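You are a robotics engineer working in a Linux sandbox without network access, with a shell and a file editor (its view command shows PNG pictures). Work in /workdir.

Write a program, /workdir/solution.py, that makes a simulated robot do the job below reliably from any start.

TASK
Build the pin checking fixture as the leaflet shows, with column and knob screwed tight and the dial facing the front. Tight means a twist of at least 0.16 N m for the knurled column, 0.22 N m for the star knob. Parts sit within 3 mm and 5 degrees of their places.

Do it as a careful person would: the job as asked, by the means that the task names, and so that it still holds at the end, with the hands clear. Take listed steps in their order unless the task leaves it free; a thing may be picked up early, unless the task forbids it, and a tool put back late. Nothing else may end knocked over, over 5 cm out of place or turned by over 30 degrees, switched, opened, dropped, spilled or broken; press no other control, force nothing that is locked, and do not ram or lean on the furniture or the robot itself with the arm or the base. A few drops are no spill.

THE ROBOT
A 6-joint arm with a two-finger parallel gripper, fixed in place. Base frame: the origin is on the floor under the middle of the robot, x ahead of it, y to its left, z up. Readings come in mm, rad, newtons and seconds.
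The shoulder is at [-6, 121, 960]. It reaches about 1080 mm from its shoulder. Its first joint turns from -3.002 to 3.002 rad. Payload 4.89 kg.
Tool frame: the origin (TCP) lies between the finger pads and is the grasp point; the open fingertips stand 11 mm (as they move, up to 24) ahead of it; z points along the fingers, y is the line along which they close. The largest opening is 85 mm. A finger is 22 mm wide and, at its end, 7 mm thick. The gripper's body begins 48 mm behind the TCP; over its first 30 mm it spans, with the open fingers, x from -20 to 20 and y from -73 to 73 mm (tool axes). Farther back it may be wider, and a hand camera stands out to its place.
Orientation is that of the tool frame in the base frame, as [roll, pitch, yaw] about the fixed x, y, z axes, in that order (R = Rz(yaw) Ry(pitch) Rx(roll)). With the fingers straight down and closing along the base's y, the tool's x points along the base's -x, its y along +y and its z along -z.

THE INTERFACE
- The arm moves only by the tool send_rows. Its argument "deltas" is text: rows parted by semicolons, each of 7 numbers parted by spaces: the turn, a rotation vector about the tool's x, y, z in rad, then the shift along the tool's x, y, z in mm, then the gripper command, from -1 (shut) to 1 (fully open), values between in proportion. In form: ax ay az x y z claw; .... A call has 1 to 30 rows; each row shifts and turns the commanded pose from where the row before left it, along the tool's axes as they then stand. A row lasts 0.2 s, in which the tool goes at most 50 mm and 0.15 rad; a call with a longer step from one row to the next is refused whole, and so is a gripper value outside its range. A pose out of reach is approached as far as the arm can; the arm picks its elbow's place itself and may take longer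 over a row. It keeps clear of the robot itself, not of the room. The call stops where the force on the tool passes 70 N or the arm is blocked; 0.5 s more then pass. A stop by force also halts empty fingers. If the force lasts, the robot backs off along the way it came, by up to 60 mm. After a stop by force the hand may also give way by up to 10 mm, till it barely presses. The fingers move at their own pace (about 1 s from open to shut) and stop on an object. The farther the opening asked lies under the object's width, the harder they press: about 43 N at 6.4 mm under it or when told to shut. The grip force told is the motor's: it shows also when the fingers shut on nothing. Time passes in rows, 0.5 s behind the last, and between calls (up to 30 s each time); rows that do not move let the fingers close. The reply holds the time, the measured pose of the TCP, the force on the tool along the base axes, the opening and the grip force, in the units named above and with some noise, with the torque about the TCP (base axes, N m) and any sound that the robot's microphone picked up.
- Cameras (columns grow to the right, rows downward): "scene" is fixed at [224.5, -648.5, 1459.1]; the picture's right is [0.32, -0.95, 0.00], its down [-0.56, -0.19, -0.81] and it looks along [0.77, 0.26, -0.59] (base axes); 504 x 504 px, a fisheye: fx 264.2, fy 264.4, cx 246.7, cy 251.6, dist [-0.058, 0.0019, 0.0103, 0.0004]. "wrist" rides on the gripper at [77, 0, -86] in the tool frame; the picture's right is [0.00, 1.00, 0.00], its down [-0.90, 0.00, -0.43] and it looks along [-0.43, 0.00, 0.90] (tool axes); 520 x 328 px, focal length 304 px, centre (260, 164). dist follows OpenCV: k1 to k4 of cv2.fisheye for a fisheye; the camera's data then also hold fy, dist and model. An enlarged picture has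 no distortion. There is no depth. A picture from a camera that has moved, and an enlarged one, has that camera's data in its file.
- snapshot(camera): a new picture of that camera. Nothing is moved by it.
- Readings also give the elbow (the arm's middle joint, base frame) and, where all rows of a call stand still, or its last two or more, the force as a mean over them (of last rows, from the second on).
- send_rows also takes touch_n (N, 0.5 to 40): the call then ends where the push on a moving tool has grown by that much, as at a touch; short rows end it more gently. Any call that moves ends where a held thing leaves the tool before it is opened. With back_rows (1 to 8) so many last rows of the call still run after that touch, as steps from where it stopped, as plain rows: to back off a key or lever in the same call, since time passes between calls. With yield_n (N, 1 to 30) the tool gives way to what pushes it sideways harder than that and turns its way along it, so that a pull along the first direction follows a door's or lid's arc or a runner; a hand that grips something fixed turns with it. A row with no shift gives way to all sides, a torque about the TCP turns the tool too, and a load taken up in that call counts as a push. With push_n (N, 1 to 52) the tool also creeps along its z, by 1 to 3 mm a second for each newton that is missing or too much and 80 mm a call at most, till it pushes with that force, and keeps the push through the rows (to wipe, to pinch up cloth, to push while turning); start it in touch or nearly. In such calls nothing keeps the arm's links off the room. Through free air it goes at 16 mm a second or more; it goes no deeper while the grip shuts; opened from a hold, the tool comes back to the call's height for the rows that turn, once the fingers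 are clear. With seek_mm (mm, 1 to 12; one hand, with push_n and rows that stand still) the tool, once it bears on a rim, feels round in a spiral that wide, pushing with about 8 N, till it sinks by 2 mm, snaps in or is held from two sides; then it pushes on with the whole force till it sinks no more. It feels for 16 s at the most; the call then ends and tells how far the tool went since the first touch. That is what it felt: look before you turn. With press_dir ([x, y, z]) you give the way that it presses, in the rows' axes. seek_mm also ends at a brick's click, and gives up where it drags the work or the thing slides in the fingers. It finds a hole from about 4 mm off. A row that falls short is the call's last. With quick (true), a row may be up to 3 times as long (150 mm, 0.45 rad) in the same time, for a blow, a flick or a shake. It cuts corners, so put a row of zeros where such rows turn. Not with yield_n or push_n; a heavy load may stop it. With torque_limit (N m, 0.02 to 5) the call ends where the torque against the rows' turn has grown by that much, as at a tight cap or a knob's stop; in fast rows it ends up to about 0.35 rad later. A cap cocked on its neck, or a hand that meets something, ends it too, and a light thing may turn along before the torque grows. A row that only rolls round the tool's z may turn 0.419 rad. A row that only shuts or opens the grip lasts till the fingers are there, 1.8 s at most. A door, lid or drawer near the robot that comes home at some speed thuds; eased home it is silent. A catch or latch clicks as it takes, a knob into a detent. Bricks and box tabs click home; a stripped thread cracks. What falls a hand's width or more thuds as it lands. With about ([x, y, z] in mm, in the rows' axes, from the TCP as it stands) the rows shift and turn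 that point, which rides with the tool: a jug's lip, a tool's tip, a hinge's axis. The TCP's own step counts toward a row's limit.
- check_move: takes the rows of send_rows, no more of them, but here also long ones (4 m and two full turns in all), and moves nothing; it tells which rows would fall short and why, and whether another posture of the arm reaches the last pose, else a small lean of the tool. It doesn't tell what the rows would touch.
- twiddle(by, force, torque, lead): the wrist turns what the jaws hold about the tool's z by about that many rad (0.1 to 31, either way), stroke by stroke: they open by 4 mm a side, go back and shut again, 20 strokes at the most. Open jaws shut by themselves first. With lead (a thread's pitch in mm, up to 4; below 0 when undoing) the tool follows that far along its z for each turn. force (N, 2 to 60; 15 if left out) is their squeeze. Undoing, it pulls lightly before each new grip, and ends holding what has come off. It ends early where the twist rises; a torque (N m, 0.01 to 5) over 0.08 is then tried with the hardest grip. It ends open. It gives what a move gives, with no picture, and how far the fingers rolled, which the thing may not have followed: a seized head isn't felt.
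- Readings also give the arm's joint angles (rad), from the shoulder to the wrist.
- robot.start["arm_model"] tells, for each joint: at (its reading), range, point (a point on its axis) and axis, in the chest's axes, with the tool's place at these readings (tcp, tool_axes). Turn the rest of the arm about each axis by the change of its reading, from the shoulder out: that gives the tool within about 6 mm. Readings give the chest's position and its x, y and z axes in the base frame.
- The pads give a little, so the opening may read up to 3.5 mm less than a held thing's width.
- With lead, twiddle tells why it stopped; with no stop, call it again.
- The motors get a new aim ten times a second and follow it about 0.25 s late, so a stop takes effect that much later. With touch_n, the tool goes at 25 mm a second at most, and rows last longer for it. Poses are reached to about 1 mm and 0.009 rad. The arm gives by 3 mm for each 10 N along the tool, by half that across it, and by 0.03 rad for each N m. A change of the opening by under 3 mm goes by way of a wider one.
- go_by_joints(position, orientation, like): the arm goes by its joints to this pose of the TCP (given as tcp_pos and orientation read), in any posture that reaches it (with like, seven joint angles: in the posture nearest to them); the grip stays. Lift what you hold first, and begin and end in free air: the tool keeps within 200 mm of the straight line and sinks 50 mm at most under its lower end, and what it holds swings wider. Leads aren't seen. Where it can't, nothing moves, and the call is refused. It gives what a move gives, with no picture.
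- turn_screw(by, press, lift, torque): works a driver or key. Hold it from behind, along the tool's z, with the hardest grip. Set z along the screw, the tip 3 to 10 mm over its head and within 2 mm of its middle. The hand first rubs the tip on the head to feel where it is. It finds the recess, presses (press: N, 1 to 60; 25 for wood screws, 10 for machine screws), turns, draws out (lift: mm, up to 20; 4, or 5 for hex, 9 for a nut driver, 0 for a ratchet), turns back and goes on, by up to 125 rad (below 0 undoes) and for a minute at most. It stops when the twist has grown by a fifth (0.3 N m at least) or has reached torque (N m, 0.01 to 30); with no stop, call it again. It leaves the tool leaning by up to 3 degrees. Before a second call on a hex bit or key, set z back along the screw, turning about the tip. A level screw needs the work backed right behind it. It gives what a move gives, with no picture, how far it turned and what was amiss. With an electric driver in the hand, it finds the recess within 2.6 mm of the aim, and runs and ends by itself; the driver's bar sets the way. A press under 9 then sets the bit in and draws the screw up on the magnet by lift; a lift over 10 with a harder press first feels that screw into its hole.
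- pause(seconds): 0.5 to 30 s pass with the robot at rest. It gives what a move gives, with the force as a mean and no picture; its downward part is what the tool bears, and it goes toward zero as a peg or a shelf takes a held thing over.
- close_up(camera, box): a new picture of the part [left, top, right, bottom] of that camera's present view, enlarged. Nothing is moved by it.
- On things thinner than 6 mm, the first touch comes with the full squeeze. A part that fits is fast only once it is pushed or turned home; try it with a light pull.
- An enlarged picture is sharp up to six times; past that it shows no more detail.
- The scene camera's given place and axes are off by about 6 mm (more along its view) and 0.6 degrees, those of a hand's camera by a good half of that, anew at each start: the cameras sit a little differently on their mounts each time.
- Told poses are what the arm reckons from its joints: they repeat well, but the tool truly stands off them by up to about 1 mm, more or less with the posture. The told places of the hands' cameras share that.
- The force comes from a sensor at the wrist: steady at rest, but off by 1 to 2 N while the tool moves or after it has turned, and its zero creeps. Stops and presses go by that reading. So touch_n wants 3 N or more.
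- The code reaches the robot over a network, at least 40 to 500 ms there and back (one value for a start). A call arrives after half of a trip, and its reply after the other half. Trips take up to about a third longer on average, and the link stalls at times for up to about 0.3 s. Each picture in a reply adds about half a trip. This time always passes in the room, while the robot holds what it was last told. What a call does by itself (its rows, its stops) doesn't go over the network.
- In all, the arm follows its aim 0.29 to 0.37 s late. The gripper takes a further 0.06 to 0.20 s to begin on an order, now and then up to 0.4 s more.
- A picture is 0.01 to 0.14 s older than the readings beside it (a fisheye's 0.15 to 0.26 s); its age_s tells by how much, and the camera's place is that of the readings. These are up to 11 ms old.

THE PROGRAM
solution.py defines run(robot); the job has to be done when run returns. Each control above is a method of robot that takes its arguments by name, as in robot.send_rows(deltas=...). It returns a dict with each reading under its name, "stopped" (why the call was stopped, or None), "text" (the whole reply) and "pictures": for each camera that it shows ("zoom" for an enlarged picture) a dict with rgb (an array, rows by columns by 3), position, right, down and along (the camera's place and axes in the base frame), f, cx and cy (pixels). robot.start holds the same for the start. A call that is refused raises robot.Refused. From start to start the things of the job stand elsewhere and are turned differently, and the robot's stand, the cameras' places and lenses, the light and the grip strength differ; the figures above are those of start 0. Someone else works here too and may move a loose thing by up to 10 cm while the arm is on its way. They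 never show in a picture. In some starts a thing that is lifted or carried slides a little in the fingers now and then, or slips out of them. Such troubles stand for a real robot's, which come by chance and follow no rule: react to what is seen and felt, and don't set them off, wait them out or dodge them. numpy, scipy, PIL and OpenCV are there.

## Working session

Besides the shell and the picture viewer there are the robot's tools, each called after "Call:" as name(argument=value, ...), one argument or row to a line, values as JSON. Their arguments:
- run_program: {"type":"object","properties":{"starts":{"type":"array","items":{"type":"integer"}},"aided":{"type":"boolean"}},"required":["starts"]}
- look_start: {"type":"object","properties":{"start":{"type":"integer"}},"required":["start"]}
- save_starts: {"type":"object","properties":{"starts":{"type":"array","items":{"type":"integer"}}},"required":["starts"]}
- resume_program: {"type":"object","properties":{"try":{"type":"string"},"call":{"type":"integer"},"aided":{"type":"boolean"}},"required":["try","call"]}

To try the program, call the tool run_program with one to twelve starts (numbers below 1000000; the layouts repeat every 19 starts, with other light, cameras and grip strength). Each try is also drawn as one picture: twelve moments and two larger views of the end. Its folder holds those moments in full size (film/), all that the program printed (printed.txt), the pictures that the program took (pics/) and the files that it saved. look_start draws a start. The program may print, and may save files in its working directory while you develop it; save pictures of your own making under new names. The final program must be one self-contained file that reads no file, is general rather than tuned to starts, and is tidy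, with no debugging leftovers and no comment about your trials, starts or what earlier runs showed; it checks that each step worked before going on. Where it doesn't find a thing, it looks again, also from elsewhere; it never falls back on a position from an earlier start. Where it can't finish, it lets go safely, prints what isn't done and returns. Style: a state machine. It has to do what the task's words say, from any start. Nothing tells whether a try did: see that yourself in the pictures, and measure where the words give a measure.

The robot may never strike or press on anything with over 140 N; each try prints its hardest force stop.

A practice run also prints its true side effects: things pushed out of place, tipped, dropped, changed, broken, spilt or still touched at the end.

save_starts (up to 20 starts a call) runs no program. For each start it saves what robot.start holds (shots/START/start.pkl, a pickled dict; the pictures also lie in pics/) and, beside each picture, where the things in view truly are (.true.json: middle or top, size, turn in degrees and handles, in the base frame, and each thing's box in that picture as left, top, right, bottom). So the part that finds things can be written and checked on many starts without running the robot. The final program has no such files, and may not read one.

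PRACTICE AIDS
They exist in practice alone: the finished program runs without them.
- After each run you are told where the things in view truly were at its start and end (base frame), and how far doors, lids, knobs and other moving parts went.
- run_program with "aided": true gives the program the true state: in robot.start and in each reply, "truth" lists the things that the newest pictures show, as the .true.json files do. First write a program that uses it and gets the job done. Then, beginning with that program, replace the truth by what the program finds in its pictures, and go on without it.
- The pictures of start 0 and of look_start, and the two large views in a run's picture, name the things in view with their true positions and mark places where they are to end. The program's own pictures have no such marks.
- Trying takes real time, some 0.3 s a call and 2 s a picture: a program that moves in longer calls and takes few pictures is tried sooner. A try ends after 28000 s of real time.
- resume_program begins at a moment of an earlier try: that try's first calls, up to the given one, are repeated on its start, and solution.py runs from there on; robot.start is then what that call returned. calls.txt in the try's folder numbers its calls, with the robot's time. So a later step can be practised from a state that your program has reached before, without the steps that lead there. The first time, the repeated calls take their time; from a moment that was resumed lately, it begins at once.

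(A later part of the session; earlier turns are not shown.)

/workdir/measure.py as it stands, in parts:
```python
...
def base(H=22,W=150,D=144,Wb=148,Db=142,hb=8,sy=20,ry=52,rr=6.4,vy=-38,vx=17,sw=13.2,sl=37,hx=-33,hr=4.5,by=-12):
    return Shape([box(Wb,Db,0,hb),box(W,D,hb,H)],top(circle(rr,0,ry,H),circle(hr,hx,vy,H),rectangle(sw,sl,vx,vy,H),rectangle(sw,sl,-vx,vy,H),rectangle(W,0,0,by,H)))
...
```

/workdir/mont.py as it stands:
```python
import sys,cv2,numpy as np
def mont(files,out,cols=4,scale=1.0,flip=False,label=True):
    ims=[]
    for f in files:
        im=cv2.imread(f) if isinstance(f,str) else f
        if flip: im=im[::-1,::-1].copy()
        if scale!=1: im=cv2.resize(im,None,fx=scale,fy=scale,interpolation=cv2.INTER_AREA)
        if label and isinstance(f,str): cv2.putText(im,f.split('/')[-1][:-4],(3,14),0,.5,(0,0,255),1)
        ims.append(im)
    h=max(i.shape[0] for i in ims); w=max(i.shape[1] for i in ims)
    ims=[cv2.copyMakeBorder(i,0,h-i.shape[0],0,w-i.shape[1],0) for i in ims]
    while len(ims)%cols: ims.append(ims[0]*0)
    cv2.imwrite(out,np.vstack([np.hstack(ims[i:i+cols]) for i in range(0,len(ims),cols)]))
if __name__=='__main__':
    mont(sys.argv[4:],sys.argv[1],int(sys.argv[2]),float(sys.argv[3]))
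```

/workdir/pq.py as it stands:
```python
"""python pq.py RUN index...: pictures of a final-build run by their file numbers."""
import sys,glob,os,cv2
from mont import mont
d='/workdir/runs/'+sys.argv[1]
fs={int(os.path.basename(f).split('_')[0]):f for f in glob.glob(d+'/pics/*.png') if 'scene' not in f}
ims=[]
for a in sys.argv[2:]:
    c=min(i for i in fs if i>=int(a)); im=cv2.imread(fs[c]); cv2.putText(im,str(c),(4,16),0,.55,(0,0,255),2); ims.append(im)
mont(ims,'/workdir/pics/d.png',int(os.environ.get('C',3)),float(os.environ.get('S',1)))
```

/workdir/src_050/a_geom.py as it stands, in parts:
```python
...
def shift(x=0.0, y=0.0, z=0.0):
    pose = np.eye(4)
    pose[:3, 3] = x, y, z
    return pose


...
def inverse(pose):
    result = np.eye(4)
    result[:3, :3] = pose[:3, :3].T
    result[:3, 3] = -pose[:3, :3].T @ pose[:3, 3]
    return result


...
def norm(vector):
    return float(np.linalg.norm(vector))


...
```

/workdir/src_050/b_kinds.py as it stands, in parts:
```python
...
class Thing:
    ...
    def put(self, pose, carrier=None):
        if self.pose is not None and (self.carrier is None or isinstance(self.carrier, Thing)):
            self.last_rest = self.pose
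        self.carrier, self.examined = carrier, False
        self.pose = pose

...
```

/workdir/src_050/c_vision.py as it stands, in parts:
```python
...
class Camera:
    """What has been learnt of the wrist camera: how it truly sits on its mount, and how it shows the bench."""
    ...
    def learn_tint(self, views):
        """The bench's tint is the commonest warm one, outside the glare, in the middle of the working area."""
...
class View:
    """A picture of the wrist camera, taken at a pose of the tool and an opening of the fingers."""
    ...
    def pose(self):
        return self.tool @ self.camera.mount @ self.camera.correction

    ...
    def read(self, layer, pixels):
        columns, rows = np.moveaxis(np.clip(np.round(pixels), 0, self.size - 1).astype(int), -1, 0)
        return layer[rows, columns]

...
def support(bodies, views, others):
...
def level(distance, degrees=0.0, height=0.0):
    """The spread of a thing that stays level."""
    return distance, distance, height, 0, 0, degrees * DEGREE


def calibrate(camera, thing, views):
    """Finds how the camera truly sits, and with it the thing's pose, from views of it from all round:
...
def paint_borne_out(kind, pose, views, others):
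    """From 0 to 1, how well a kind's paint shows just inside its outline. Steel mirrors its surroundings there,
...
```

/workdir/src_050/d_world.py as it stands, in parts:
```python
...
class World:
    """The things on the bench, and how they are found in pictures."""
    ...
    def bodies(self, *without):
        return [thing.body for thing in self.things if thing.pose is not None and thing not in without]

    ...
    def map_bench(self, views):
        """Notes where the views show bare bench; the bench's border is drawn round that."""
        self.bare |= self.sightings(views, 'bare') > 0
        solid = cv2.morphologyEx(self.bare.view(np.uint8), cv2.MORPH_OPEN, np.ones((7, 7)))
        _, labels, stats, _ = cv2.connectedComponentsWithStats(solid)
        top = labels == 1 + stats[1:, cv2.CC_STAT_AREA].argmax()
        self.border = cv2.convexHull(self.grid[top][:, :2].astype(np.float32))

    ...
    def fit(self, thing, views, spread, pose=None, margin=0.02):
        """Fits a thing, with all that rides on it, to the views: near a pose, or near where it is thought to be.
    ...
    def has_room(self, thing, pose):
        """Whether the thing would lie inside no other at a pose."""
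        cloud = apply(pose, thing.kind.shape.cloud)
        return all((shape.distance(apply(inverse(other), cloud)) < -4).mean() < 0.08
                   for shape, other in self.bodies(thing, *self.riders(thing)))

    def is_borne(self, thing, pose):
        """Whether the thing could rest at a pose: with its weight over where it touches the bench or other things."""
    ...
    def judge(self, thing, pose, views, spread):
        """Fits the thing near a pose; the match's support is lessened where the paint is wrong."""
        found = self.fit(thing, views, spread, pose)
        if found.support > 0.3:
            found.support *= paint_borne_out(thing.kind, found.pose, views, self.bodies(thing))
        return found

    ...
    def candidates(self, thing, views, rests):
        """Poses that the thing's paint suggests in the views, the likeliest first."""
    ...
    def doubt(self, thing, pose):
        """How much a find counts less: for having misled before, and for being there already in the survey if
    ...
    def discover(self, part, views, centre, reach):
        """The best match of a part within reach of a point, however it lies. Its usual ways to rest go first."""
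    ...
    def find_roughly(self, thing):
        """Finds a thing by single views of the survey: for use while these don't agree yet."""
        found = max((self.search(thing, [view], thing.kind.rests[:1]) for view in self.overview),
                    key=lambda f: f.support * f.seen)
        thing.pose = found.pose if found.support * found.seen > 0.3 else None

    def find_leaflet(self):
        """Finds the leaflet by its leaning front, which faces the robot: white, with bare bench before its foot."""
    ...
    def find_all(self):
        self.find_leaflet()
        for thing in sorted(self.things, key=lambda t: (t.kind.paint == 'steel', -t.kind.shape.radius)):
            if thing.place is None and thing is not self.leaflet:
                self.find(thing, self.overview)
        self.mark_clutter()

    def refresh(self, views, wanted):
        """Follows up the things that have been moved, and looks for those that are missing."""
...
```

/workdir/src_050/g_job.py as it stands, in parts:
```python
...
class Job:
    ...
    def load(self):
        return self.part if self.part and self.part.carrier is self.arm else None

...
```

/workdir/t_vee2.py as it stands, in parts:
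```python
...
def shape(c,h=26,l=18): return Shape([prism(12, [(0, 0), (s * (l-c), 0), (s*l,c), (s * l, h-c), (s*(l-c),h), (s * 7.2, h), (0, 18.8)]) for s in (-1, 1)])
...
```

View /workdir/pics/d.png

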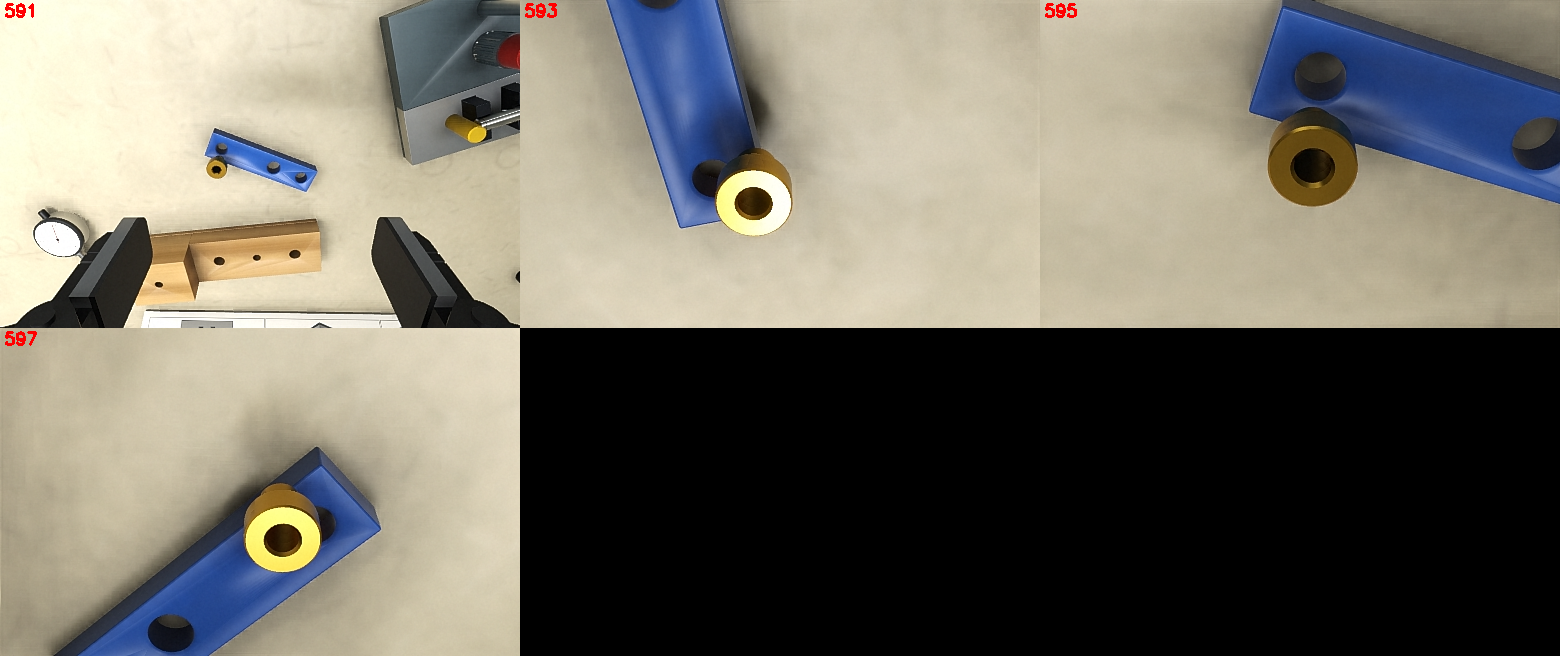

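```bash
cd /workdir && sed -n 1,330p src/c_vision.py; cat replay.py; cat runs/050_start413/pics/593_zoom.json; head -40 runs/050_start413/calls.txt | tr '\n' ';'; ls runs/050_start413/pics | grep png | tr '\n' ' '
```

```text
# ---------------------------------------------------------------- seeing

class Camera:
    """What has been learnt of the wrist camera: how it truly sits on its mount, and how it shows the bench."""

    def __init__(self, picture, tool):
        self.correction = np.eye(4)
        self.bench_tint = None
        told = shift(*picture['position'])
        told[:3, :3] = Rotation.from_matrix(np.c_[picture['right'], picture['down'], picture['along']]).as_matrix()
        self.mount = inverse(tool) @ told
        self.plain = View(self, picture, tool, OPEN)

    def box_round(self, points, tool):
        """The part of the plain picture, in the same proportions, that holds the points."""
        local = apply(inverse(tool @ self.mount @ self.correction), points)
        pixels = self.plain.centre + self.plain.focal * local[:, :2] / np.maximum(local[:, 2:], 1)
        size = self.plain.size
        low, high = np.clip(pixels.min(0), 0, size), np.clip(pixels.max(0), 0, size)
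        half = size / 2 * np.clip(((high - low + 24) / size).max(), 0.2, 1)
        middle = np.clip((low + high) / 2, half, size - half)
        return [*(middle - half).tolist(), *(middle + half).tolist()]

    def learn_tint(self, views):
        """The bench's tint is the commonest warm one, outside the glare, in the middle of the working area."""
        spots, tints = np.array(list(itertools.product(range(500, 780, 5), range(-150, 550, 5), [BENCH]))), []
        for view in views:
            pixels = view.project(spots)
            tints += list(view.read(view.tints, pixels[view.shows(pixels) & ~view.read(view.clipped[0], pixels)]))
        tints = np.array([(a, b) for a, b, brightness in tints if 0.06 < b < 0.36 and brightness > 4.3])
        centre = np.median(tints, axis=0)
        for reach in (0.06, 0.04, 0.03):
            centre = tints[np.linalg.norm(tints - centre, axis=1) < reach].mean(0)
        self.bench_tint = centre


PAINTS = {   # from log red/green, log green/blue and log brightness, each less the bench's
    'bare': lambda a, b, v: (abs(a) < 0.045) & (b > -0.06) & (b < 0.085) & (v > -0.6),
    'slate': lambda a, b, v: (a < -0.115) & (a > -0.32) & (b > -0.36) & (v > -1.3),
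    'wood': lambda a, b, v: (a > 0.06) & (b > 0.05) & (b < 0.62) & (a < b + 0.15),
    'white': lambda a, b, v: (b < -0.08) & (a > -0.14) & (v > -0.05),
    'steel': lambda a, b, v: (b < -0.05) & (a > -0.14) & (b > -0.3),
    'yellow': lambda a, b, v: (b > 0.42 + np.maximum(a - 0.15, 0)) | (b > 0.11 + 4 * np.maximum(a, 0)) & (v > -0.15),
    'red': lambda a, b, v: (a > 0.25) & (a > b + 0.2),
    'blue': lambda a, b, v: (b < -0.38) & (a < -0.2),
    'vivid': lambda a, b, v: np.hypot(a, b) > 0.45,
    'dark': lambda a, b, v: ((v < -0.75) | (v < -0.3) & (b < -0.21) & (a > b + 0.08))
                            & (abs(a + 0.06) < 0.16) & (abs(b + 0.13) < 0.2),
}


class View:
    """A picture of the wrist camera, taken at a pose of the tool and an opening of the fingers."""

    def __init__(self, camera, picture, tool, opening):
        self.camera, self.tool = camera, tool
        self.hand = [(shape, tool) for shape in hand(round(opening))[:2]]
        self.image = cv2.GaussianBlur(picture['rgb'].astype(np.float32), (0, 0), 0.7)
        self.size = np.array(self.image.shape[1::-1])
        self.focal = picture['f']
        self.centre = np.array([picture['cx'], picture['cy']]) - 0.5

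    @property
    def pose(self):
        return self.tool @ self.camera.mount @ self.camera.correction

    @property
    def eye(self):
        return self.pose[:3, 3]

    def tints(self):
        smooth = cv2.GaussianBlur(self.image, (0, 0), 0.8) + 8
        red, green, blue = np.log(smooth).transpose(2, 0, 1)
        return np.dstack([red - green, green - blue, np.log(smooth.mean(2))])

    @property
    def clipped(self):
        """Where the red, the green and the blue are cut off by glare."""
        return (self.image > 250).transpose(2, 0, 1)

    def paints(self):
        """Where each paint shows. Glare makes warm tints look cooler, which is made up for."""
        a, b = (self.tints[..., :2] - self.camera.bench_tint).transpose(2, 0, 1)
        no_red, no_green, no_blue = self.clipped
        b = np.where(no_green & ~no_blue & (b > -0.1), np.maximum(b, 0), b)
        a = np.where(no_red & (b > -0.06), np.maximum(a, np.clip(b / 2, 0, 0.15) * ~no_green), a)
        brightness = self.tints[..., 2]
        bench = (abs(a) < 0.03) & (abs(b) < 0.04)
        level = np.percentile(brightness[bench], 60) if bench.mean() > 0.03 else np.percentile(brightness, 90)
        return {name: test(a, b, brightness - level) for name, test in PAINTS.items()}

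    def detail(self):
        return cv2.morphologyEx(self.tints[..., 2], cv2.MORPH_GRADIENT, np.ones((3, 3))) > 0.16

    def glints(self):
        return self.detail & self.paints['steel']

    def project(self, points):
        local = apply(inverse(self.pose), points)
        return self.centre + self.focal * local[..., :2] / np.maximum(local[..., 2:], 1)

    def at_height(self, pixels, height):
        """Where the pixels' rays meet a level plane."""
        slopes = (np.asarray(pixels, float) - self.centre) / self.focal
        rays = np.concatenate([slopes, np.ones_like(slopes[..., :1])], -1) @ self.pose[:3, :3].T
        return self.eye + rays * (height - self.eye[2]) / np.minimum(rays[..., 2:], -1e-3)

    def shows(self, pixels, border=3):
        return ((pixels > border) & (pixels < self.size - 1 - border)).all(-1)

    def read(self, layer, pixels):
        columns, rows = np.moveaxis(np.clip(np.round(pixels), 0, self.size - 1).astype(int), -1, 0)
        return layer[rows, columns]

    def hides(self, points, bodies):
        """Which points lie behind the hand or behind one of the bodies."""
        hidden = np.zeros(len(points), bool)
        for margin, group in ((0.6, self.hand), (0.2, bodies)):
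            for shape, pose in group:
                local = inverse(pose)
                hidden |= shape.covers(apply(local, points), apply(local, self.eye), margin)
        return hidden

    def silhouette(self, pieces, pose):
        mask = np.zeros(self.image.shape[:2], np.uint8)
        for piece in pieces:
            corners = cv2.convexHull(np.clip(self.project(apply(pose, piece)), -9999, 9999).astype(np.float32))
            cv2.fillConvexPoly(mask, np.round(corners * 8).astype(np.int32), 1, shift=3)
        return mask.view(bool)

    def covered(self, bodies):
        """The pixels on or just beside any of the bodies."""
        mask = np.zeros(self.image.shape[:2], np.uint8)
        for shape, pose in bodies:
            mask |= self.silhouette(shape.pieces, pose)
        return cv2.dilate(mask, np.ones((7, 7))).view(bool)

    def difference(self, shape, pose, other):
        """By how many mm, at the most, the edges of a shape appear apart in two poses."""
        edges = Edges(self, (shape, pose), [], 0)
        ways = self.project(apply(other @ inverse(pose), edges.points)) - self.project(edges.points)
        return abs((ways * edges.normals).sum(1)).max(initial=0) / edges.scale

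    def lines(self, body):
        """The pixels on or just beside the edges of a body."""
        mask = np.zeros(self.image.shape[:2], np.uint8)
        mask[tuple(np.round(self.project(Edges(self, body, [], 0).points)).astype(int).T[::-1])] = 1
        return cv2.dilate(mask, np.ones((7, 7))).view(bool)


def pace(corners, pixels, step):
    """Points every few pixels along a closed line, with the line's normals in the picture."""
    sides = np.roll(pixels, -1, 0) - pixels
    lengths = np.maximum(np.hypot(*sides.T), 1e-6)
    marks = np.r_[0, np.cumsum(lengths)]
    places = np.arange(step / 2, marks[-1], max(step, marks[-1] / 2000))
    i = np.searchsorted(marks, places) - 1
    share = ((places - marks[i]) / lengths[i])[:, None]
    return corners[i] + share * (np.roll(corners, -1, 0) - corners)[i], sides[i, ::-1] * [1, -1] / lengths[i, None]


def outline(pieces, pose, view, step):
    """Points on the outline of a union of pieces, with outward normals in the picture."""
    hulls = []
    for piece in pieces:
        corners = apply(pose, piece)
        pixels = view.project(corners)
        order = cv2.convexHull(pixels.astype(np.float32), returnPoints=False)[:, 0]
        hulls.append((corners[order], pixels[order]))
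    found = []
    for k, hull in enumerate(hulls):
        points, normals = pace(*hull, step)
        beside = view.project(points) + normals
        free = np.ones(len(points), bool)
        for _, pixels in hulls[:k] + hulls[k + 1:]:
            outward = (np.roll(pixels, -1, 0) - pixels)[:, ::-1] * [1, -1]
            free &= (beside @ outward.T > (pixels * outward).sum(1)).any(1)
        found.append((points[free], normals[free]))
    return [np.vstack(column) for column in zip(*found)]


class Edges:
    """The edges that a body should show in a view, and the picture's contrast across each of them."""

    def __init__(self, view, body, others, reach):
        shape, pose = body
        self.scale = view.focal / norm(apply(pose, shape.middle) - view.eye)
        self.reach = float(np.clip(math.ceil(reach * self.scale), 3, 90))
        step = np.clip(shape.radius * self.scale / 25, 2, 6)
        found = [outline(group, pose, view, step) for group in shape.groups]
        for points, normal in shape.loops:
            corners = apply(pose, points)
            if normal is None or angle_between(view.eye - corners.mean(0), pose[:3, :3] @ normal) < 70 * DEGREE:
                found.append(pace(corners, view.project(corners), step))
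        for k, (points, normals) in enumerate(found[1:], 1):
            open_to_view = ~shape.covers(apply(inverse(pose), points), apply(inverse(pose), view.eye), -0.1)
            found[k] = points[open_to_view], normals[open_to_view]
        points, normals = (np.vstack(column) for column in zip(*found))
        seen = view.shows(view.project(points))
        seen[seen] = ~view.hides(points[seen], others)
        self.view, self.share_seen = view, seen.mean() if len(seen) else 0.0
        self.points, self.normals = points[seen], normals[seen]
        self.offsets = np.arange(-self.reach, self.reach + 0.1, 0.5)

    def contrast(self):
        offsets = np.arange(-self.reach - 1, self.reach + 1.1, 0.5)
        lines = self.view.project(self.points)[:, None] + offsets[:, None] * self.normals[:, None]
        tangents = self.normals[:, None, ::-1] * [1, -1]
        colours = sum(cv2.remap(self.view.image, (lines + k * tangents).astype(np.float32), None, cv2.INTER_LINEAR,
                                borderMode=cv2.BORDER_REPLICATE) for k in (-1.2, 0, 1.2)) / 3
        return np.linalg.norm(colours[:, 4:] - colours[:, :-4], axis=2) / 2

    def peaks(self):
        """The strength, from 0 to 1, of each crest of the contrast; 0 beside the crests."""
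        c = self.contrast
        crest = np.pad((c[:, 1:-1] >= c[:, 2:]) & (c[:, 1:-1] > c[:, :-2]), ((0, 0), (1, 1)))
        return crest * np.clip((c - 2) / (c + 3), 0, 1)

    def nearest(self):
        """For each point, the offset in pixels of its likeliest edge, and that edge's strength."""
        k = (self.peaks * np.exp(-(self.offsets / self.reach) ** 2)).argmax(1).clip(1, len(self.offsets) - 2)
        rows = np.arange(len(k))
        before, peak, after = (self.contrast[rows, k + i] for i in (-1, 0, 1))
        vertex = 0.25 * (before - after) / np.minimum(before - 2 * peak + after, -1e-3)
        return self.offsets[k] + vertex.clip(-0.5, 0.5), self.peaks[rows, k]

    def slopes(self, frame):
        """Pixels across each edge for small shifts along, and turns about, the axes of a frame."""
        camera = self.view.pose
        local = apply(inverse(camera), self.points)
        pull = np.c_[self.normals, -(self.normals * local[:, :2]).sum(1) / local[:, 2]] * self.view.focal / local[:, 2:]
        pull = pull @ camera[:3, :3].T @ frame[:3, :3]
        return np.c_[pull, np.cross(apply(inverse(frame), self.points), pull)]


def edges_of(bodies, views, others, reach):
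    edges = [Edges(view, body, list(others) + [b for b in bodies if b is not body], reach)
             for view in views for body in bodies
             if view.shows(view.project(apply(body[1], body[0].middle)), -body[0].radius * view.focal / 150)]
    return [e for e in edges if len(e.points) > 4]


def robust_step(slopes, edges, spread, so_far):
    """The change of the unknowns that best brings the edges onto those of the picture."""
    offsets, strength = (np.concatenate(column) for column in zip(*(e.nearest() for e in edges)))
    step = np.zeros(len(spread))
    for tolerance in (2, 1.3, 0.9, 0.7):
        weights = strength / (1 + ((slopes @ step - offsets) / tolerance) ** 2) / 8
        stiffness = slopes.T @ (slopes * weights[:, None]) + np.diag(spread ** -2.0)
        step = np.linalg.solve(stiffness, slopes.T @ (weights * offsets) - so_far / spread ** 2)
    return step


def best_jump(slopes, edges, spread):
    """The change, out of a grid over the spread, that brings most edges near an edge of the picture."""
    reach = np.abs(slopes).mean(0) * spread
    counts = np.ceil(reach / 0.7) * (reach > 0.3)
    while np.prod(2 * counts + 1) > 3000:
        counts[counts.argmax()] -= 1
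    jumps = np.stack(np.meshgrid(*(np.linspace(-s, s, int(2 * n + 1)) * (n > 0) for s, n in zip(spread, counts))), -1)
    jumps = jumps.reshape(-1, len(spread))
    blur = max(1.0, (reach / np.maximum(counts, 1)).max())
    score, first = np.zeros(len(jumps)), 0
    for e in edges:
        size = 2 * round(blur) + 1
        strength = cv2.blur(cv2.dilate(e.peaks.astype(np.float32), np.ones((1, size))), (size, 1))
        places = np.round((jumps @ slopes[first:first + len(strength)].T + e.reach) * 2).astype(int)
        score += strength[np.arange(len(strength)), places.clip(0, len(e.offsets) - 1)].sum(1)
        first += len(strength)
    return jumps[(score * (1 - 0.02 * ((jumps / spread) ** 2).sum(1))).argmax()]


@dataclass
class Match:
    pose: np.ndarray
    support: float = 0.0    # the share of its visible edges that the pictures bear out
    seen: float = 0.0       # the largest share of its edges that any of the pictures could show


def best_of(*matches):
    return max(matches, key=lambda found: found.support)


def support(bodies, views, others):
    edges = edges_of(bodies, views, others, 0)
    if not edges:
        return 0.0, 0.0
    hits = [(abs(offset) < max(1.3, 0.35 * e.scale)) * np.minimum(strength / 0.4, 1)
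            for e in edges for offset, strength in [e.nearest()]]
    return float(np.concatenate(hits).mean()), max(e.share_seen for e in edges)


def match(shape, pose, views, others, spread, frame=None, riders=()):
    """Fits a shape to the edges in the views. `spread` bounds the search: shifts along and turns about the axes
    of `frame` (level axes at the shape's pivot, if none is given). `riders` are bodies that move with it."""
    frame = shift(*apply(pose, shape.pivot)) if frame is None else frame
    spread = np.maximum(np.array(spread, float), 1e-5)
    lever = np.r_[np.ones(3), np.full(3, shape.radius)]
    change = np.zeros(6)

    def moved():
        motion = frame @ shift(*change[:3]) @ turn(*change[3:]) @ inverse(frame)
        return [(s, motion @ p) for s, p in [(shape, pose), *riders]]

    for share in (1, 0.35, 0, 0, 0):
        edges = edges_of(moved(), views, others, max(norm(spread * lever) * share, 0.6))
        if not edges:
            return Match(pose)
        slopes = np.vstack([e.slopes(frame) for e in edges])
        change += best_jump(slopes, edges, spread * share) if share else robust_step(slopes, edges, spread, change)
    return Match(moved()[0][1], *support(moved(), views, others))


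def level(distance, degrees=0.0, height=0.0):
    """The spread of a thing that stays level."""
    return distance, distance, height, 0, 0, degrees * DEGREE


def calibrate(camera, thing, views):
    """Finds how the camera truly sits, and with it the thing's pose, from views of it from all round:
    roughly from where each view alone puts the thing, then finely from all edges."""
    spread = np.array([5, 5, 0.05, 0.001, 0.001, 0.05] + [3] * 3 + [0.006] * 3)
"""from replay import *; job=replay('runs/014_start6', upto=call) re-runs the current code against the recorded replies."""
from dev import *
class Stop(BaseException): pass
class Player:
    class Refused(Exception): pass
    def __init__(s,d,upto=None):
        s.d=d; s.all=pickle.load(open(d+'/log.pkl','rb')); s.upto=upto or len(s.all)-1; s.log=[s.all[0]]
        fs=sorted((f for f in glob.glob(d+'/pics/*.png') if 'scene' not in f),key=lambda f:int(os.path.basename(f).split('_')[0])); s.files=dict(zip([i for i,l in enumerate(s.all) if l[2].get('pictures')],fs)); s.start=s.full(0)
    def full(s,i):
        r=dict(s.all[i][2])
        r['pictures']={n:dict(p,rgb=cv2.imread(s.files[i])[:,:,::-1].copy()) for n,p in r.get('pictures',{}).items() if n!='scene'}
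        return r
    def __getattr__(s,name):
        def call(**kw):
            i=len(s.log)
            if i>s.upto or s.all[i][0]!=name: print('STOP at',i,name); raise Stop
            s.log.append(s.all[i])
            if 'refused' in s.all[i][2]: raise s.Refused(s.all[i][2]['refused'])
            return s.full(i)
        return call
def replay(d,upto=None,quiet=True):
    import io,contextlib
    job=DevJob(Player(d,upto)); job.taken=[]; pic=job.picture
    def picture(*a): v=pic(*a); v.call=len(job.robot.log)-1; job.taken.append(v); return v
    job.picture=picture
    with contextlib.redirect_stdout(io.StringIO() if quiet else sys.stdout):
        try: job.run()
        except Stop: pass
    return job
def show(d,calls,out='pics/d.png',cols=3,quiet=True):
    """Overlays, for the pictures at these calls, the world as believed right after the state that took them."""
    import io,contextlib
    job=DevJob(Player(d,None)); ims={}; pend=[]; pic=job.picture
    def flush():
        for v in pend: 
            b=job.world.bodies(); ims[v.call]=draw(v,b); cv2.putText(ims[v.call],str(v.call),(4,16),0,.55,(0,0,255),2)
        pend.clear()
    def picture(*a):
        v=pic(*a); v.call=len(job.robot.log)-1
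        if v.call in calls: pend.append(v)
        return v
    job.picture=picture; ent=job.enter; fol=job.arm.follow
    def enter(s):
        try: return ent(s)
        finally:
            flush()
            if len(ims)==len(calls): raise Stop
    def follow(*a,**k):
        if job.load: flush()
        return fol(*a,**k)
    job.enter=enter; job.arm.follow=follow
    with contextlib.redirect_stdout(io.StringIO() if quiet else sys.stdout):
        try: job.run()
        except Stop: pass
    L=[ims[c] for c in calls if c in ims]; L+=[L[0]*0]*(-len(L)%cols)
    cv2.imwrite(out,np.vstack([np.hstack(L[i:i+cols]) for i in range(0,len(L),cols)])); return job
if __name__=='__main__': show(sys.argv[1],[int(a) for a in sys.argv[2:]])
{"position": [751.2, 46.4, 941.8], "right": [0.8384, -0.5451, -0.0021], "down": [-0.4904, -0.7558, 0.4338], "along": [-0.2381, -0.3627, -0.9009], "f": 719.4, "cx": 254.4, "cy": 158.4, "age_s": 0.036}1 0.9 s send_rows;2 5.6 s send_rows;3 5.7 s close_up;4 5.8 s close_up;5 9.3 s send_rows;6 9.4 s close_up;7 9.5 s close_up;8 11.2 s send_rows;9 11.3 s close_up;10 11.4 s close_up;11 13.1 s send_rows;12 13.2 s close_up;13 13.2 s close_up;14 16.6 s send_rows;15 16.6 s close_up;16 16.7 s close_up;17 18.5 s send_rows;18 18.5 s close_up;19 18.6 s close_up;20 26.9 s send_rows;21 26.9 s close_up;22 31.1 s send_rows;23 31.1 s close_up;24 35.3 s send_rows;25 35.3 s close_up;26 36.8 s send_rows;27 36.9 s close_up;28 41.0 s send_rows;29 41.1 s close_up;30 45.2 s send_rows;31 45.3 s close_up;32 62.5 s send_rows;33 62.6 s snapshot;34 64.6 s send_rows;35 64.7 s close_up;36 68.0 s send_rows;37 68.0 s close_up;38 70.7 s send_rows;39 72.0 s send_rows;40 76.1 s send_rows;000_scene.png 000_wrist.png 004_zoom.png 005_zoom.png 007_zoom.png 008_zoom.png 011_zoom.png 012_zoom.png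 014_zoom.png 015_zoom.png 018_zoom.png 019_zoom.png 021_zoom.png 022_zoom.png 025_zoom.png 027_zoom.png 030_zoom.png 032_zoom.png 035_zoom.png 037_zoom.png 040_wrist.png 042_zoom.png 045_zoom.png 051_zoom.png 055_wrist.png 057_zoom.png 058_wrist.png 063_zoom.png 071_zoom.png 072_zoom.png 074_zoom.png 075_zoom.png 078_wrist.png 080_zoom.png 083_zoom.png 089_zoom.png 093_wrist.png 095_zoom.png 096_wrist.png 101_zoom.png 108_zoom.png 109_zoom.png 111_zoom.png 112_zoom.png 115_wrist.png 117_zoom.png 119_zoom.png 125_zoom.png 129_wrist.png 131_zoom.png 132_wrist.png 137_zoom.png 144_zoom.png 145_zoom.png 147_zoom.png 148_zoom.png 150_wrist.png 153_zoom.png 155_zoom.png 161_zoom.png 164_wrist.png 166_zoom.png 167_wrist.png 172_zoom.png 178_zoom.png 179_zoom.png 182_zoom.png 183_zoom.png 185_wrist.png 187_zoom.png 189_zoom.png 195_zoom.png 199_wrist.png 201_zoom.png 202_wrist.png 249_zoom.png 250_zoom.png 252_zoom.png 253_zoom.png 255_wrist.png 257_zoom.png 259_zoom.png 265_zoom.png 268_wrist.png 270_zoom.png 271_wrist.png 276_zoom.png 282_zoom.png 283_zoom.png 285_zoom.png 286_zoom.png 288_wrist.png 290_zoom.png 292_zoom.png 298_zoom.png 301_wrist.png 303_zoom.png 304_wrist.png 311_zoom.png 317_zoom.png 318_zoom.png 320_zoom.png 321_zoom.png 323_wrist.png 325_zoom.png 327_zoom.png 330_zoom.png 335_wrist.png 337_zoom.png 339_zoom.png 341_zoom.png 347_wrist.png 349_zoom.png 351_zoom.png 353_zoom.png 359_wrist.png 361_zoom.png 363_zoom.png 365_zoom.png 371_wrist.png 373_zoom.png 375_zoom.png 377_zoom.png 383_wrist.png 385_zoom.png 387_zoom.png 389_zoom.png 394_wrist.png 396_zoom.png 398_zoom.png 401_zoom.png 406_wrist.png 408_zoom.png 410_zoom.png 412_zoom.png 418_wrist.png 420_zoom.png 422_zoom.png 424_zoom.png 429_wrist.png 432_zoom.png 434_zoom.png 436_zoom.png 441_wrist.png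 443_zoom.png 445_zoom.png 447_zoom.png 453_wrist.png 455_zoom.png 457_zoom.png 459_zoom.png 464_wrist.png 466_zoom.png 468_zoom.png 471_zoom.png 476_wrist.png 478_zoom.png 480_zoom.png 482_zoom.png 488_wrist.png 490_zoom.png 492_zoom.png 494_zoom.png 499_wrist.png 501_zoom.png 503_zoom.png 505_zoom.png 511_wrist.png 513_zoom.png 515_zoom.png 517_zoom.png 522_wrist.png 524_zoom.png 526_zoom.png 528_zoom.png 534_wrist.png 536_zoom.png 538_zoom.png 540_zoom.png 545_wrist.png 547_zoom.png 549_zoom.png 551_zoom.png 557_wrist.png 559_zoom.png 561_zoom.png 563_zoom.png 568_wrist.png 570_zoom.png 572_zoom.png 574_zoom.png 580_wrist.png 582_zoom.png 584_zoom.png 586_zoom.png 591_wrist.png 593_zoom.png 595_zoom.png 597_zoom.png 
```

```bash
cd /workdir && sed -n 330,482p src/c_vision.py; cat > fin.py <<'EOF'
"""world, camera, view = rebuild(run): the world of a final-build run, from its pictures alone."""
import glob, json, os, sys, types, pickle
import cv2, numpy as np
src=''.join(open(f).read() for f in sorted(glob.glob('/workdir/src/[a-g]_*.py')))
exec(compile(src,'sol','exec'))
def rebuild(run):
    d='/workdir/runs/'+run
    fs={int(os.path.basename(f).split('_')[0]):f for f in glob.glob(d+'/pics/*.png') if 'scene' not in f}
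    def pic(i):
        p=json.load(open(fs[i][:-3]+'json')); p['rgb']=cv2.imread(fs[i])[:,:,::-1].copy(); return p
    def told(p):
        t=shift(*p['position']); t[:3,:3]=Rotation.from_matrix(np.c_[p['right'],p['down'],p['along']]).as_matrix(); return t
    p0=pic(0); m=shift(77,0,-86); m[:3,:3]=Rotation.from_matrix(np.c_[[0,1,0],[-.9,0,-.43],[-.43,0,.9]]).as_matrix()
    tool0=told(p0)@inverse(m)
    camera=Camera(p0,tool0)
    def view(i,opening=85):
        p=pic(i); v=View(camera,p,told(p)@inverse(camera.mount),opening); v.call=i; return v
    ids=sorted(fs); world=World()
    views=[view(i) for i in ids[1:13]]
    camera.learn_tint(views); world.map_bench(views); world.overview=views
    world.find_roughly(world.base); world.find_leaflet()
    vs=[view(i) for i in ids[13:19]]
    print('cal',calibrate(camera,world.base,vs))
    world.map_bench(vs); world.find_all()
    return world,camera,view
EOF
cat > t413.py <<'EOF'
from fin import *
world,camera,view=rebuild('050_start413')
for t in world.things: print(t.name, None if t.pose is None else t.pose[:3,3].round(1))
bush,arm=world.named['brass bush'],world.named['gauge arm']
for ids in ((325,327,330),(337,339,341)):
    world.refresh([view(ids[0]-2)],arm)
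    print('arm',arm.pose[:3,3].round(1),'bush',bush.pose[:3,3].round(1),'last_rest',bush.last_rest)
    views=[view(i) for i in ids]
    f=world.fit(bush,views,level(6,9)); print('fit',f.support,f.seen,f.pose[:3,3].round(1),'paint',paint_borne_out(bush.kind,f.pose,views,world.bodies(bush)),'doubt',world.doubt(bush,f.pose),'borne',world.is_borne(bush,f.pose),'room',world.has_room(bush,f.pose))
    f=world.fit(bush,views,level(6,9,16)); print('fit z',f.support,f.seen,f.pose[:3,3].round(1),'paint',paint_borne_out(bush.kind,f.pose,views,world.bodies(bush)),'doubt',world.doubt(bush,f.pose),'borne',world.is_borne(bush,f.pose),'room',world.has_room(bush,f.pose))
    f=world.discover(bush,views,bush.middle,bush.kind.shape.radius+22); print('discover',f.support,f.seen,f.pose)
EOF
OMP_NUM_THREADS=1 timeout 500 python t413.py
```

```text
    spread = np.array([5, 5, 0.05, 0.001, 0.001, 0.05] + [3] * 3 + [0.006] * 3)
    shape, pose, correction = *thing.body, camera.correction
    marks = [view.project(apply(match(shape, pose, [view], [], level(20, 3, 4)).pose, shape.pieces[0])) for view in views]

    def misses(change):
        thing.pose = pose @ shift(*change[:3]) @ turn(*change[3:6])
        camera.correction = correction @ shift(*change[6:9]) @ turn(*change[9:])
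        pixels = [view.project(apply(thing.pose, shape.pieces[0])) for view in views]
        return np.r_[np.subtract(pixels, marks).ravel() / 3, change / spread]

    change = least_squares(misses, np.zeros(12), x_scale=spread, loss='soft_l1').x
    for reach in (3, 2, 1.5, 1, 0, 0):
        misses(change)
        edges = edges_of([thing.body], views, [], reach)
        slopes = np.vstack([np.c_[e.slopes(thing.pose), -e.slopes(e.view.pose)] for e in edges])
        change += robust_step(slopes, edges, spread, change)
    misses(change)
    return support([thing.body], views, [])[0]


def paint_borne_out(kind, pose, views, others):
    """From 0 to 1, how well a kind's paint shows just inside its outline. Steel mirrors its surroundings there,
    so for it a little of its own tint anywhere is enough."""
    painted, enough = [], 0.18 if kind.paint == 'steel' else 0.55
    for view in views:
        if kind.paint == 'steel':
            painted += list(view.paints['steel'][view.silhouette(kind.shape.pieces, pose)])
            continue
        if kind is KINDS['dial'] and angle_between(pose[:3, 3] - view.eye, pose[:3, 1]) > 55 * DEGREE:
            continue
        points, normals = outline(kind.painted or kind.shape.pieces, pose, view, 3)
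        pixels = view.project(points) - normals * max(2.5, 1.5 * view.focal / norm(pose[:3, 3] - view.eye))
        behind = kind.shape.covers(apply(inverse(pose), points), apply(inverse(pose), view.eye), -0.5)
        seen = view.shows(pixels) & ~behind & ~view.hides(points, others)
        painted += list(view.read(view.paints[kind.paint], pixels[seen]))
    return min(1.0, np.mean(painted) / enough) if painted else 1.0


def shows_underside(pose, views, others):
    """Whether the gauge arm, lying flat, has its underside up: that is evenly lit, while its top has a patchy sheen."""
    spots = np.array(list(itertools.product(np.linspace(-11.5, 11.5, 9), (*range(-34, 3, 6), 24, 29, 34), [13.8])))
    for view in views:
        pixels = view.project(apply(pose, spots))
        seen = view.shows(pixels) & ~view.hides(apply(pose, spots), others)
        if seen.sum() >= 40:
            brightness = view.read(cv2.GaussianBlur(view.tints[..., 2], (0, 0), 1), pixels[seen])
            trends = np.c_[spots[seen], spots[seen, 1] ** 2]
            if np.std(brightness - trends @ np.linalg.lstsq(trends, brightness, rcond=None)[0]) < 0.04:
                return True
    return False


def blobs(mask):
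    """The patches of a mask, each with its holes filled."""
    for contour in cv2.findContours(mask.view(np.uint8), cv2.RETR_EXTERNAL, cv2.CHAIN_APPROX_SIMPLE)[0]:
        if cv2.contourArea(contour) > 25:
            yield cv2.drawContours(np.zeros(mask.shape, np.uint8), [contour], 0, 1, -1).view(bool)


def centroid(mask):
    moments = cv2.moments(mask.view(np.uint8))
    return np.array([moments['m10'], moments['m01']]) / max(moments['m00'], 1)


def guesses(kind, rest, height, view, blob, empty):
    """The poses of a kind, resting at a height, that best cover a blob and keep off the empty pixels;
    with how well each covers it. Where the picture's border cuts the blob, the kind is slid out till both match."""
    pieces = kind.painted or kind.shape.pieces
    corners = apply(rest, np.vstack(pieces))
    middle = (corners.min(0) + corners.max(0)) / 2
    target = view.at_height(centroid(blob), height + middle[2])
    standing = abs(rest[2, 2]) > 0.99
    count = 1 if standing and kind.sides == 0 else 36 // (kind.sides if standing else 1)
    area, cut, found = blob.sum(), blob.sum() > blob[1:-1, 1:-1].sum(), []
    for k in range(count):
        pose = shift(*target) @ turn(z=k * 10 * DEGREE) @ shift(*-middle) @ rest
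        mask = view.silhouette(pieces, pose)
        if not 0.2 < area / max(np.count_nonzero(mask), 1) < 3:
            if k > 1 and not found:
                break
            continue
        for _ in range(3 * cut):
            pose = shift(*1.5 * (target - view.at_height(centroid(mask), target[2]))) @ pose
            mask = view.silhouette(pieces, pose)
        overlap = np.count_nonzero(mask & blob) / np.count_nonzero(mask | blob)
        whole = view.silhouette(kind.shape.pieces, pose) if kind.painted else mask
        found.append((overlap - 2 * bool(kind.painted) * (empty & whole).sum() / max(whole.sum(), 1), overlap, pose))
    return [(overlap, pose) for _, overlap, pose in sorted(found, key=lambda f: -f[0])[:4] if overlap > 0.25]


class Space:
    """Cells of the air over the bench round a point, each with a cost: by about how many mm the views speak
    against a shape's filling it. In it a thing is sought that may lie in any way."""

    UNSEEN, WORST = 2.0, 6.0

    def __init__(self, shape, traces, others, centre, reach):
        """`traces` are pairs of a view and the mask of its pixels that may belong to the shape."""
        self.shape, self.step = shape, max(reach / 55, 1.2)
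        self.low = np.r_[centre[:2] - reach, max(BENCH - 6, centre[2] - reach)]
        high = np.r_[centre[:2] + reach, min(BENCH + 170, centre[2] + reach)]
        self.points = np.stack(np.meshgrid(*map(np.arange, self.low, high, [self.step] * 3), indexing='ij'), -1)
        self.costs = np.mean([self.dissent(view, mask, others, view.focal / norm(centre - view.eye))
                              for view, mask in traces], 0)
        self.costs[self.points[..., 2] < BENCH - 1] = self.WORST
        for other, pose in others:
            corners = apply(pose, other.points)
            near = ((self.points > corners.min(0)) & (self.points < corners.max(0))).all(-1)
            self.costs[near] += self.WORST * (other.distance(apply(inverse(pose), self.points[near])) < -1)
        self.random = np.random.default_rng(0)

    def dissent(self, view, mask, others, scale):
        """Each cell's distance, in a view, from the patches of a mask that aren't too large."""
        hidden = view.covered(view.hand + [body for body in others if not 60 < body[0].radius < 150])
        beside = np.ones(mask.shape, np.uint8)
        for blob in blobs(mask):
            beside[blob] = blob.sum() > 6 * (self.shape.radius * scale) ** 2
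        costs = np.minimum(cv2.distanceTransform(beside, cv2.DIST_L2, 3), self.WORST * scale) / scale
        costs[hidden] = np.minimum(costs[hidden], self.UNSEEN)
        pixels = view.project(self.points)
        return np.where(view.shows(pixels), view.read(costs, pixels), self.UNSEEN + 1)

    def leads(self):
        """The likeliest points, apart from each other, to lie inside the thing."""
        costs = uniform_filter(self.costs, max(3, round(9 / self.step)))
        for _ in range(5):
            if costs.min() > self.UNSEEN - 0.2:
                break
            point = self.points[np.unravel_index(costs.argmin(), costs.shape)]
            costs[np.linalg.norm(self.points - point, axis=-1) < self.shape.radius + 10] = self.WORST
            yield point

    def poses(self, point):
        """The best few poses, unlike each other, that a swarm of random ones round a point settles in."""
        shape, random, swarm = self.shape, self.random, 300
        marks = random.choice(shape.cloud, 150) - shape.middle
        spots = point + random.normal(0, shape.radius / 3, (swarm, 3))
        turns, costs = Rotation.from_quat(random.normal(size=(swarm, 4))).as_matrix(), np.full(swarm, math.inf)
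        for size in np.geomspace(0.4, 0.02, 120):
            new_spots = spots + random.normal(0, size * shape.radius / 2, (swarm, 3))
            new_turns = Rotation.from_rotvec(random.normal(0, size, (swarm, 3))).as_matrix() @ turns
            cells = np.round((marks @ new_turns.transpose(0, 2, 1) + new_spots[:, None] - self.low) / self.step)
            new_costs = self.costs[tuple(np.clip(cells, 0, np.array(self.costs.shape) - 1).astype(int).T)].mean(0)
            better = new_costs < costs
            spots[better], turns[better], costs[better] = new_spots[better], new_turns[better], new_costs[better]
        found = []
        for k in np.argsort(costs)[:60]:
            pose = shift(*spots[k])
            pose[:3, :3] = turns[k]
            if len(found) < 6 and costs[k] < min(costs.min() + 0.8, self.UNSEEN + 0.5) and all(
                    shape.distance(apply(inverse(other) @ pose, marks)).max() > 2.5 for other in found):
                found.append(pose @ shift(*-shape.middle))
        return found
cal 0.9778964519500732
base [596.8 210.9 740. ]
block [821.  -21.4 740. ]
cradle [654.5 502.1 740. ]
leaflet [1036.5   68.8  740. ]
left vee block [582.8  72.7 740. ]
right vee block [779.7 276.8 740. ]
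end stop [542.6 -22.6 740. ]
reference pin [654.5 502.1 763.4]
knurled column [660.3 341.1 740. ]
guide rod [809.4  57.7 746. ]
height sleeve [880.6 239.8 740. ]
gauge arm [697.8  16.  740. ]
thick washer [859.5 371.5 740. ]
star knob [727.9 389.8 740. ]
brass bush [702.1 -28.9 740. ]
dial gauge [ 799.3 -219.6  750. ]
arm [698.2  16.2 740. ] bush [702.1 -28.9 740. ] last_rest None
fit 0.298124223947525 1.0 [702.5 -29.2 740. ] paint 0.7193675889328063 doubt 0.0 borne True room True
fit z 0.8479087352752686 1.0 [694.9 -28.4 754.4] paint 1.0 doubt 0.0 borne True room True
discover 0.8125519967079162 1.0 [[ 2.95503496e-01  9.55341314e-01 -8.10689385e-04  6.94862446e+02]
 [-9.55338279e-01  2.95500087e-01 -2.91060462e-03 -2.83331080e+01]
 [-2.54106206e-03  1.63457644e-03  9.99995436e-01  7.54431389e+02]
 [ 0.00000000e+00  0.00000000e+00  0.00000000e+00  1.00000000e+00]]
arm [698.1  16.1 740. ] bush [702.1 -28.9 740. ] last_rest None
fit 0.33991318941116333 1.0 [703.1 -28.3 740. ] paint 0.7735247208931418 doubt 0.0 borne True room True
fit z 0.746666669845581 1.0 [695.1 -28.5 754.3] paint 1.0 doubt 0.0 borne True room True
discover 0.8095237827301025 1.0 [[ 4.55437400e-01  8.90266360e-01 -1.60729693e-03  6.94924458e+02]
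 [-8.90264564e-01  4.55439873e-01  1.87826520e-03 -2.84919884e+01]
 [ 2.40418343e-03  5.75487278e-04  9.99996944e-01  7.54611113e+02]
 [ 0.00000000e+00  0.00000000e+00  0.00000000e+00  1.00000000e+00]]
```

```bash
cd /workdir && cat > t413.py <<'EOF'
from fin import *
world,camera,view=rebuild('050_start413')
bush,arm=world.named['brass bush'],world.named['gauge arm']
for k,i in enumerate((40,78,115,150,185,255,288,323)):
    p=world.parts[k]
    world.refresh([view(i)],p.carrier or p)
    print(i,'bush',None if bush.pose is None else bush.pose[:3,3].round(1),'last_rest',None if bush.last_rest is None else bush.last_rest[:3,3].round(1))
    if k<7: p.put(world.base.pose@p.seat,world.base)
views=[view(i) for i in (325,327,330)]
f=world.fit(bush,views,level(6,9,16)); print('fit z',f.support,f.seen,f.pose[:3,3].round(1),'doubt',world.doubt(bush,f.pose), 'radius',bush.kind.shape.radius)
f=world.discover(bush,views,bush.middle,bush.kind.shape.radius+22); print('discover',f.support,f.seen,f.pose[:3,3])
print('overview support true', support([(bush.kind.shape,f.pose)],world.overview,[]), 'at last rest', bush.last_rest is not None and support([(bush.kind.shape,bush.last_rest)],world.overview,[]))
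for v in world.overview:
    c=world.candidates(bush,[v],bush.kind.rests[:1])
    print(v.call,[p[:3,3].round(0).tolist() for p in c if norm(p[:2,3]-[700,-28])<40])
p=f.pose
for z in (740,754,753.8):
  for xy in ([695,-28.5],[702,-29]):
    g=world.judge(bush,shift(*xy,z),world.overview,level(4+bush.kind.shape.radius/7,9)); print(z,xy,round(g.support,2),g.pose[:3,3].round(1),world.is_borne(bush,g.pose),world.has_room(bush,g.pose))
EOF
OMP_NUM_THREADS=1 timeout 500 python t413.py
```

```text
cal 0.9778964519500732
40 bush [702.1 -28.9 740. ] last_rest None
78 bush [702.1 -28.9 740. ] last_rest None
115 bush [702.1 -28.9 740. ] last_rest None
150 bush [702.1 -28.9 740. ] last_rest None
185 bush [702.1 -28.9 740. ] last_rest None
255 bush None last_rest [702.1 -28.9 740. ]
288 bush None last_rest [702.1 -28.9 740. ]
323 bush [702.6 -30.3 740. ] last_rest [702.1 -28.9 740. ]
fit z 0.8496837615966797 1.0 [694.9 -28.4 754.4] doubt 0.3 radius 14.534441853748634
discover 0.5085062122344971 1.0 [694.86162336 -28.33451411 754.43191091]
overview support true (0.9909090995788574, np.float64(1.0)) at last rest (1.0, np.float64(1.0))
4 []
5 []
7 []
8 []
11 []
12 []
14 []
15 []
18 []
19 []
21 [[707.0, -29.0, 740.0], [700.0, -28.0, 754.0]]
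22 [[707.0, -29.0, 740.0], [700.0, -28.0, 754.0]]
740 [695, -28.5] 1.0 [702.  -28.9 740. ] True True
740 [702, -29] 1.0 [702.  -28.9 740. ] True True
754 [695, -28.5] 1.0 [694.8 -28.3 754. ] True True
754 [702, -29] 1.0 [694.9 -28.3 754. ] True True
753.8 [695, -28.5] 1.0 [694.9 -28.3 753.8] True True
753.8 [702, -29] 0.48 [700.3 -28.9 753.8] True True
```

```bash
cd /workdir && cat runs/050_start406/printed.txt; tail -90 runs/050_start406/calls.txt | tr '\n' ';'; ls runs/050_start406/pics | grep png | tail -45 | tr '\n' ' '; for s in 404 407 408 410 411 412 402; do echo; echo "== $s"; cat runs/050_start$s/printed.txt; done
```

```text
knurled column: twisted with 0.27 N m
thick washer, grip: the fingers shut to 0 mm, not to 26 mm
star knob: twisted with 0.28 N m
dial gauge: it sits 221.6 mm and 96.7 degrees off its place
The fixture is built.
553 1406.8 s send_rows;554 1409.2 s send_rows;555 1411.4 s send_rows;556 1412.8 s send_rows;557 1414.2 s send_rows;558 1416.5 s send_rows;559 1417.9 s send_rows;560 1419.3 s send_rows;561 1421.5 s send_rows;562 1422.9 s send_rows;563 1424.3 s send_rows;564 1427.0 s send_rows;565 1428.4 s send_rows;566 1429.8 s send_rows;567 1432.8 s send_rows;568 1434.2 s send_rows;569 1436.6 s send_rows;570 1438.6 s send_rows;571 1440.0 s send_rows;572 1441.6 s send_rows;573 1444.6 s send_rows;574 1446.0 s send_rows;575 1447.4 s send_rows;576 1450.1 s send_rows;577 1451.5 s send_rows;578 1452.9 s send_rows;579 1455.6 s send_rows;580 1455.9 s close_up;581 1458.9 s send_rows;582 1460.9 s send_rows;583 1462.9 s send_rows;584 1464.5 s send_rows;585 1467.5 s send_rows;586 1467.8 s close_up;587 1468.3 s close_up;588 1472.0 s send_rows;589 1472.3 s close_up;590 1472.8 s close_up;591 1506.1 s send_rows;592 1506.3 s snapshot;593 1510.8 s send_rows;594 1511.1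 s close_up;595 1518.0 s send_rows;596 1518.3 s close_up;597 1526.7 s send_rows;598 1528.5 s send_rows;599 1528.8 s close_up;600 1533.6 s send_rows;601 1533.9 s close_up;602 1538.7 s send_rows;603 1538.9 s close_up;604 1575.9 s send_rows;605 1576.2 s close_up;606 1580.5 s send_rows;607 1580.8 s close_up;608 1583.6 s send_rows;609 1585.2 s send_rows;610 1589.6 s send_rows;611 1591.7 s send_rows;612 1592.0 s close_up;613 1594.9 s send_rows;614 1602.0 s send_rows;615 1603.7 s send_rows;616 1604.2 s snapshot;617 1606.5 s send_rows;618 1606.7 s close_up;619 1609.5 s snapshot;620 1612.0 s send_rows;621 1613.4 s send_rows;622 1620.3 s send_rows;623 1627.3 s send_rows;624 1629.6 s send_rows;625 1629.9 s close_up;626 1634.0 s send_rows;627 1636.0 s send_rows;628 1638.0 s send_rows;629 1639.6 s send_rows;630 1642.4 s send_rows;631 1642.7 s close_up;632 1643.2 s close_up;633 1647.0 s send_rows;634 1647.3 s close_up;635 1647.7 s close_up;636 1654.3 s send_rows;637 1654.6 s close_up;638 1659.0 s send_rows;639 1659.3 s close_up;640 1663.7 s send_rows;641 1664.0 s close_up;642 1668.6 s send_rows;472_wrist.png 474_zoom.png 475_wrist.png 480_zoom.png 486_zoom.png 487_zoom.png 489_zoom.png 490_zoom.png 492_wrist.png 494_zoom.png 496_zoom.png 501_zoom.png 504_zoom.png 513_wrist.png 515_zoom.png 517_zoom.png 522_zoom.png 526_wrist.png 528_zoom.png 529_wrist.png 633_zoom.png 639_zoom.png 640_zoom.png 642_zoom.png 643_zoom.png 646_wrist.png 648_zoom.png 650_zoom.png 653_zoom.png 655_zoom.png 657_zoom.png 659_zoom.png 661_zoom.png 667_zoom.png 671_wrist.png 673_zoom.png 674_wrist.png 680_zoom.png 686_zoom.png 687_zoom.png 689_zoom.png 690_zoom.png 692_zoom.png 694_zoom.png 696_zoom.png 
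== 404
reference pin, carry: the arm did not get there (stopped in row 16: the held thing left the tool; the commanded pose is now the measured one)
knurled column: twisted with 0.39 N m
star knob: twisted with 0.27 N m
The fixture is built.

== 407
left vee block, carry: the arm did not get there (stopped in row 26: the held thing left the tool; the commanded pose is now the measured one)
end stop, lift: it has slipped out of the fingers
knurled column: twisted with 0.40 N m
star knob: twisted with 0.27 N m
The fixture is built.

== 408
left vee block, carry: it has slipped out of the fingers
knurled column: twisted with 0.35 N m
star knob: twisted with 0.30 N m
The fixture is built.

== 410
end stop, lift: it has slipped out of the fingers
knurled column: twisted with 0.39 N m
star knob: twisted with 0.29 N m
The fixture is built.

== 411
knurled column, lift: it has slipped out of the fingers
knurled column: twisted with 0.34 N m
star knob, carry: the arm did not get there (stopped in row 8: the held thing left the tool; the commanded pose is now the measured one)
star knob: twisted with 0.31 N m
The fixture is built.

== 412
left vee block, examine: it is not where it was seen
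left vee block, examine: it is not where it was seen
left vee block, examine: it is not where it was seen
left vee block, examine: it is not where it was seen
left vee block, examine: it is not where it was seen
left vee block, examine: it is not where it was seen
knurled column: twisted with 0.43 N m
star knob: twisted with 0.28 N m
The fixture is built.

== 402
knurled column: twisted with 0.47 N m
height sleeve, grip: the fingers shut to 0 mm, not to 24 mm
star knob: twisted with 0.27 N m
The fixture is built.
```

```bash
cd /workdir && S=0.75 C=4 python pq.py 050_start406 517 522 526 528 529 633 639 640 642 643 646 648
```

```text
(no output)
```

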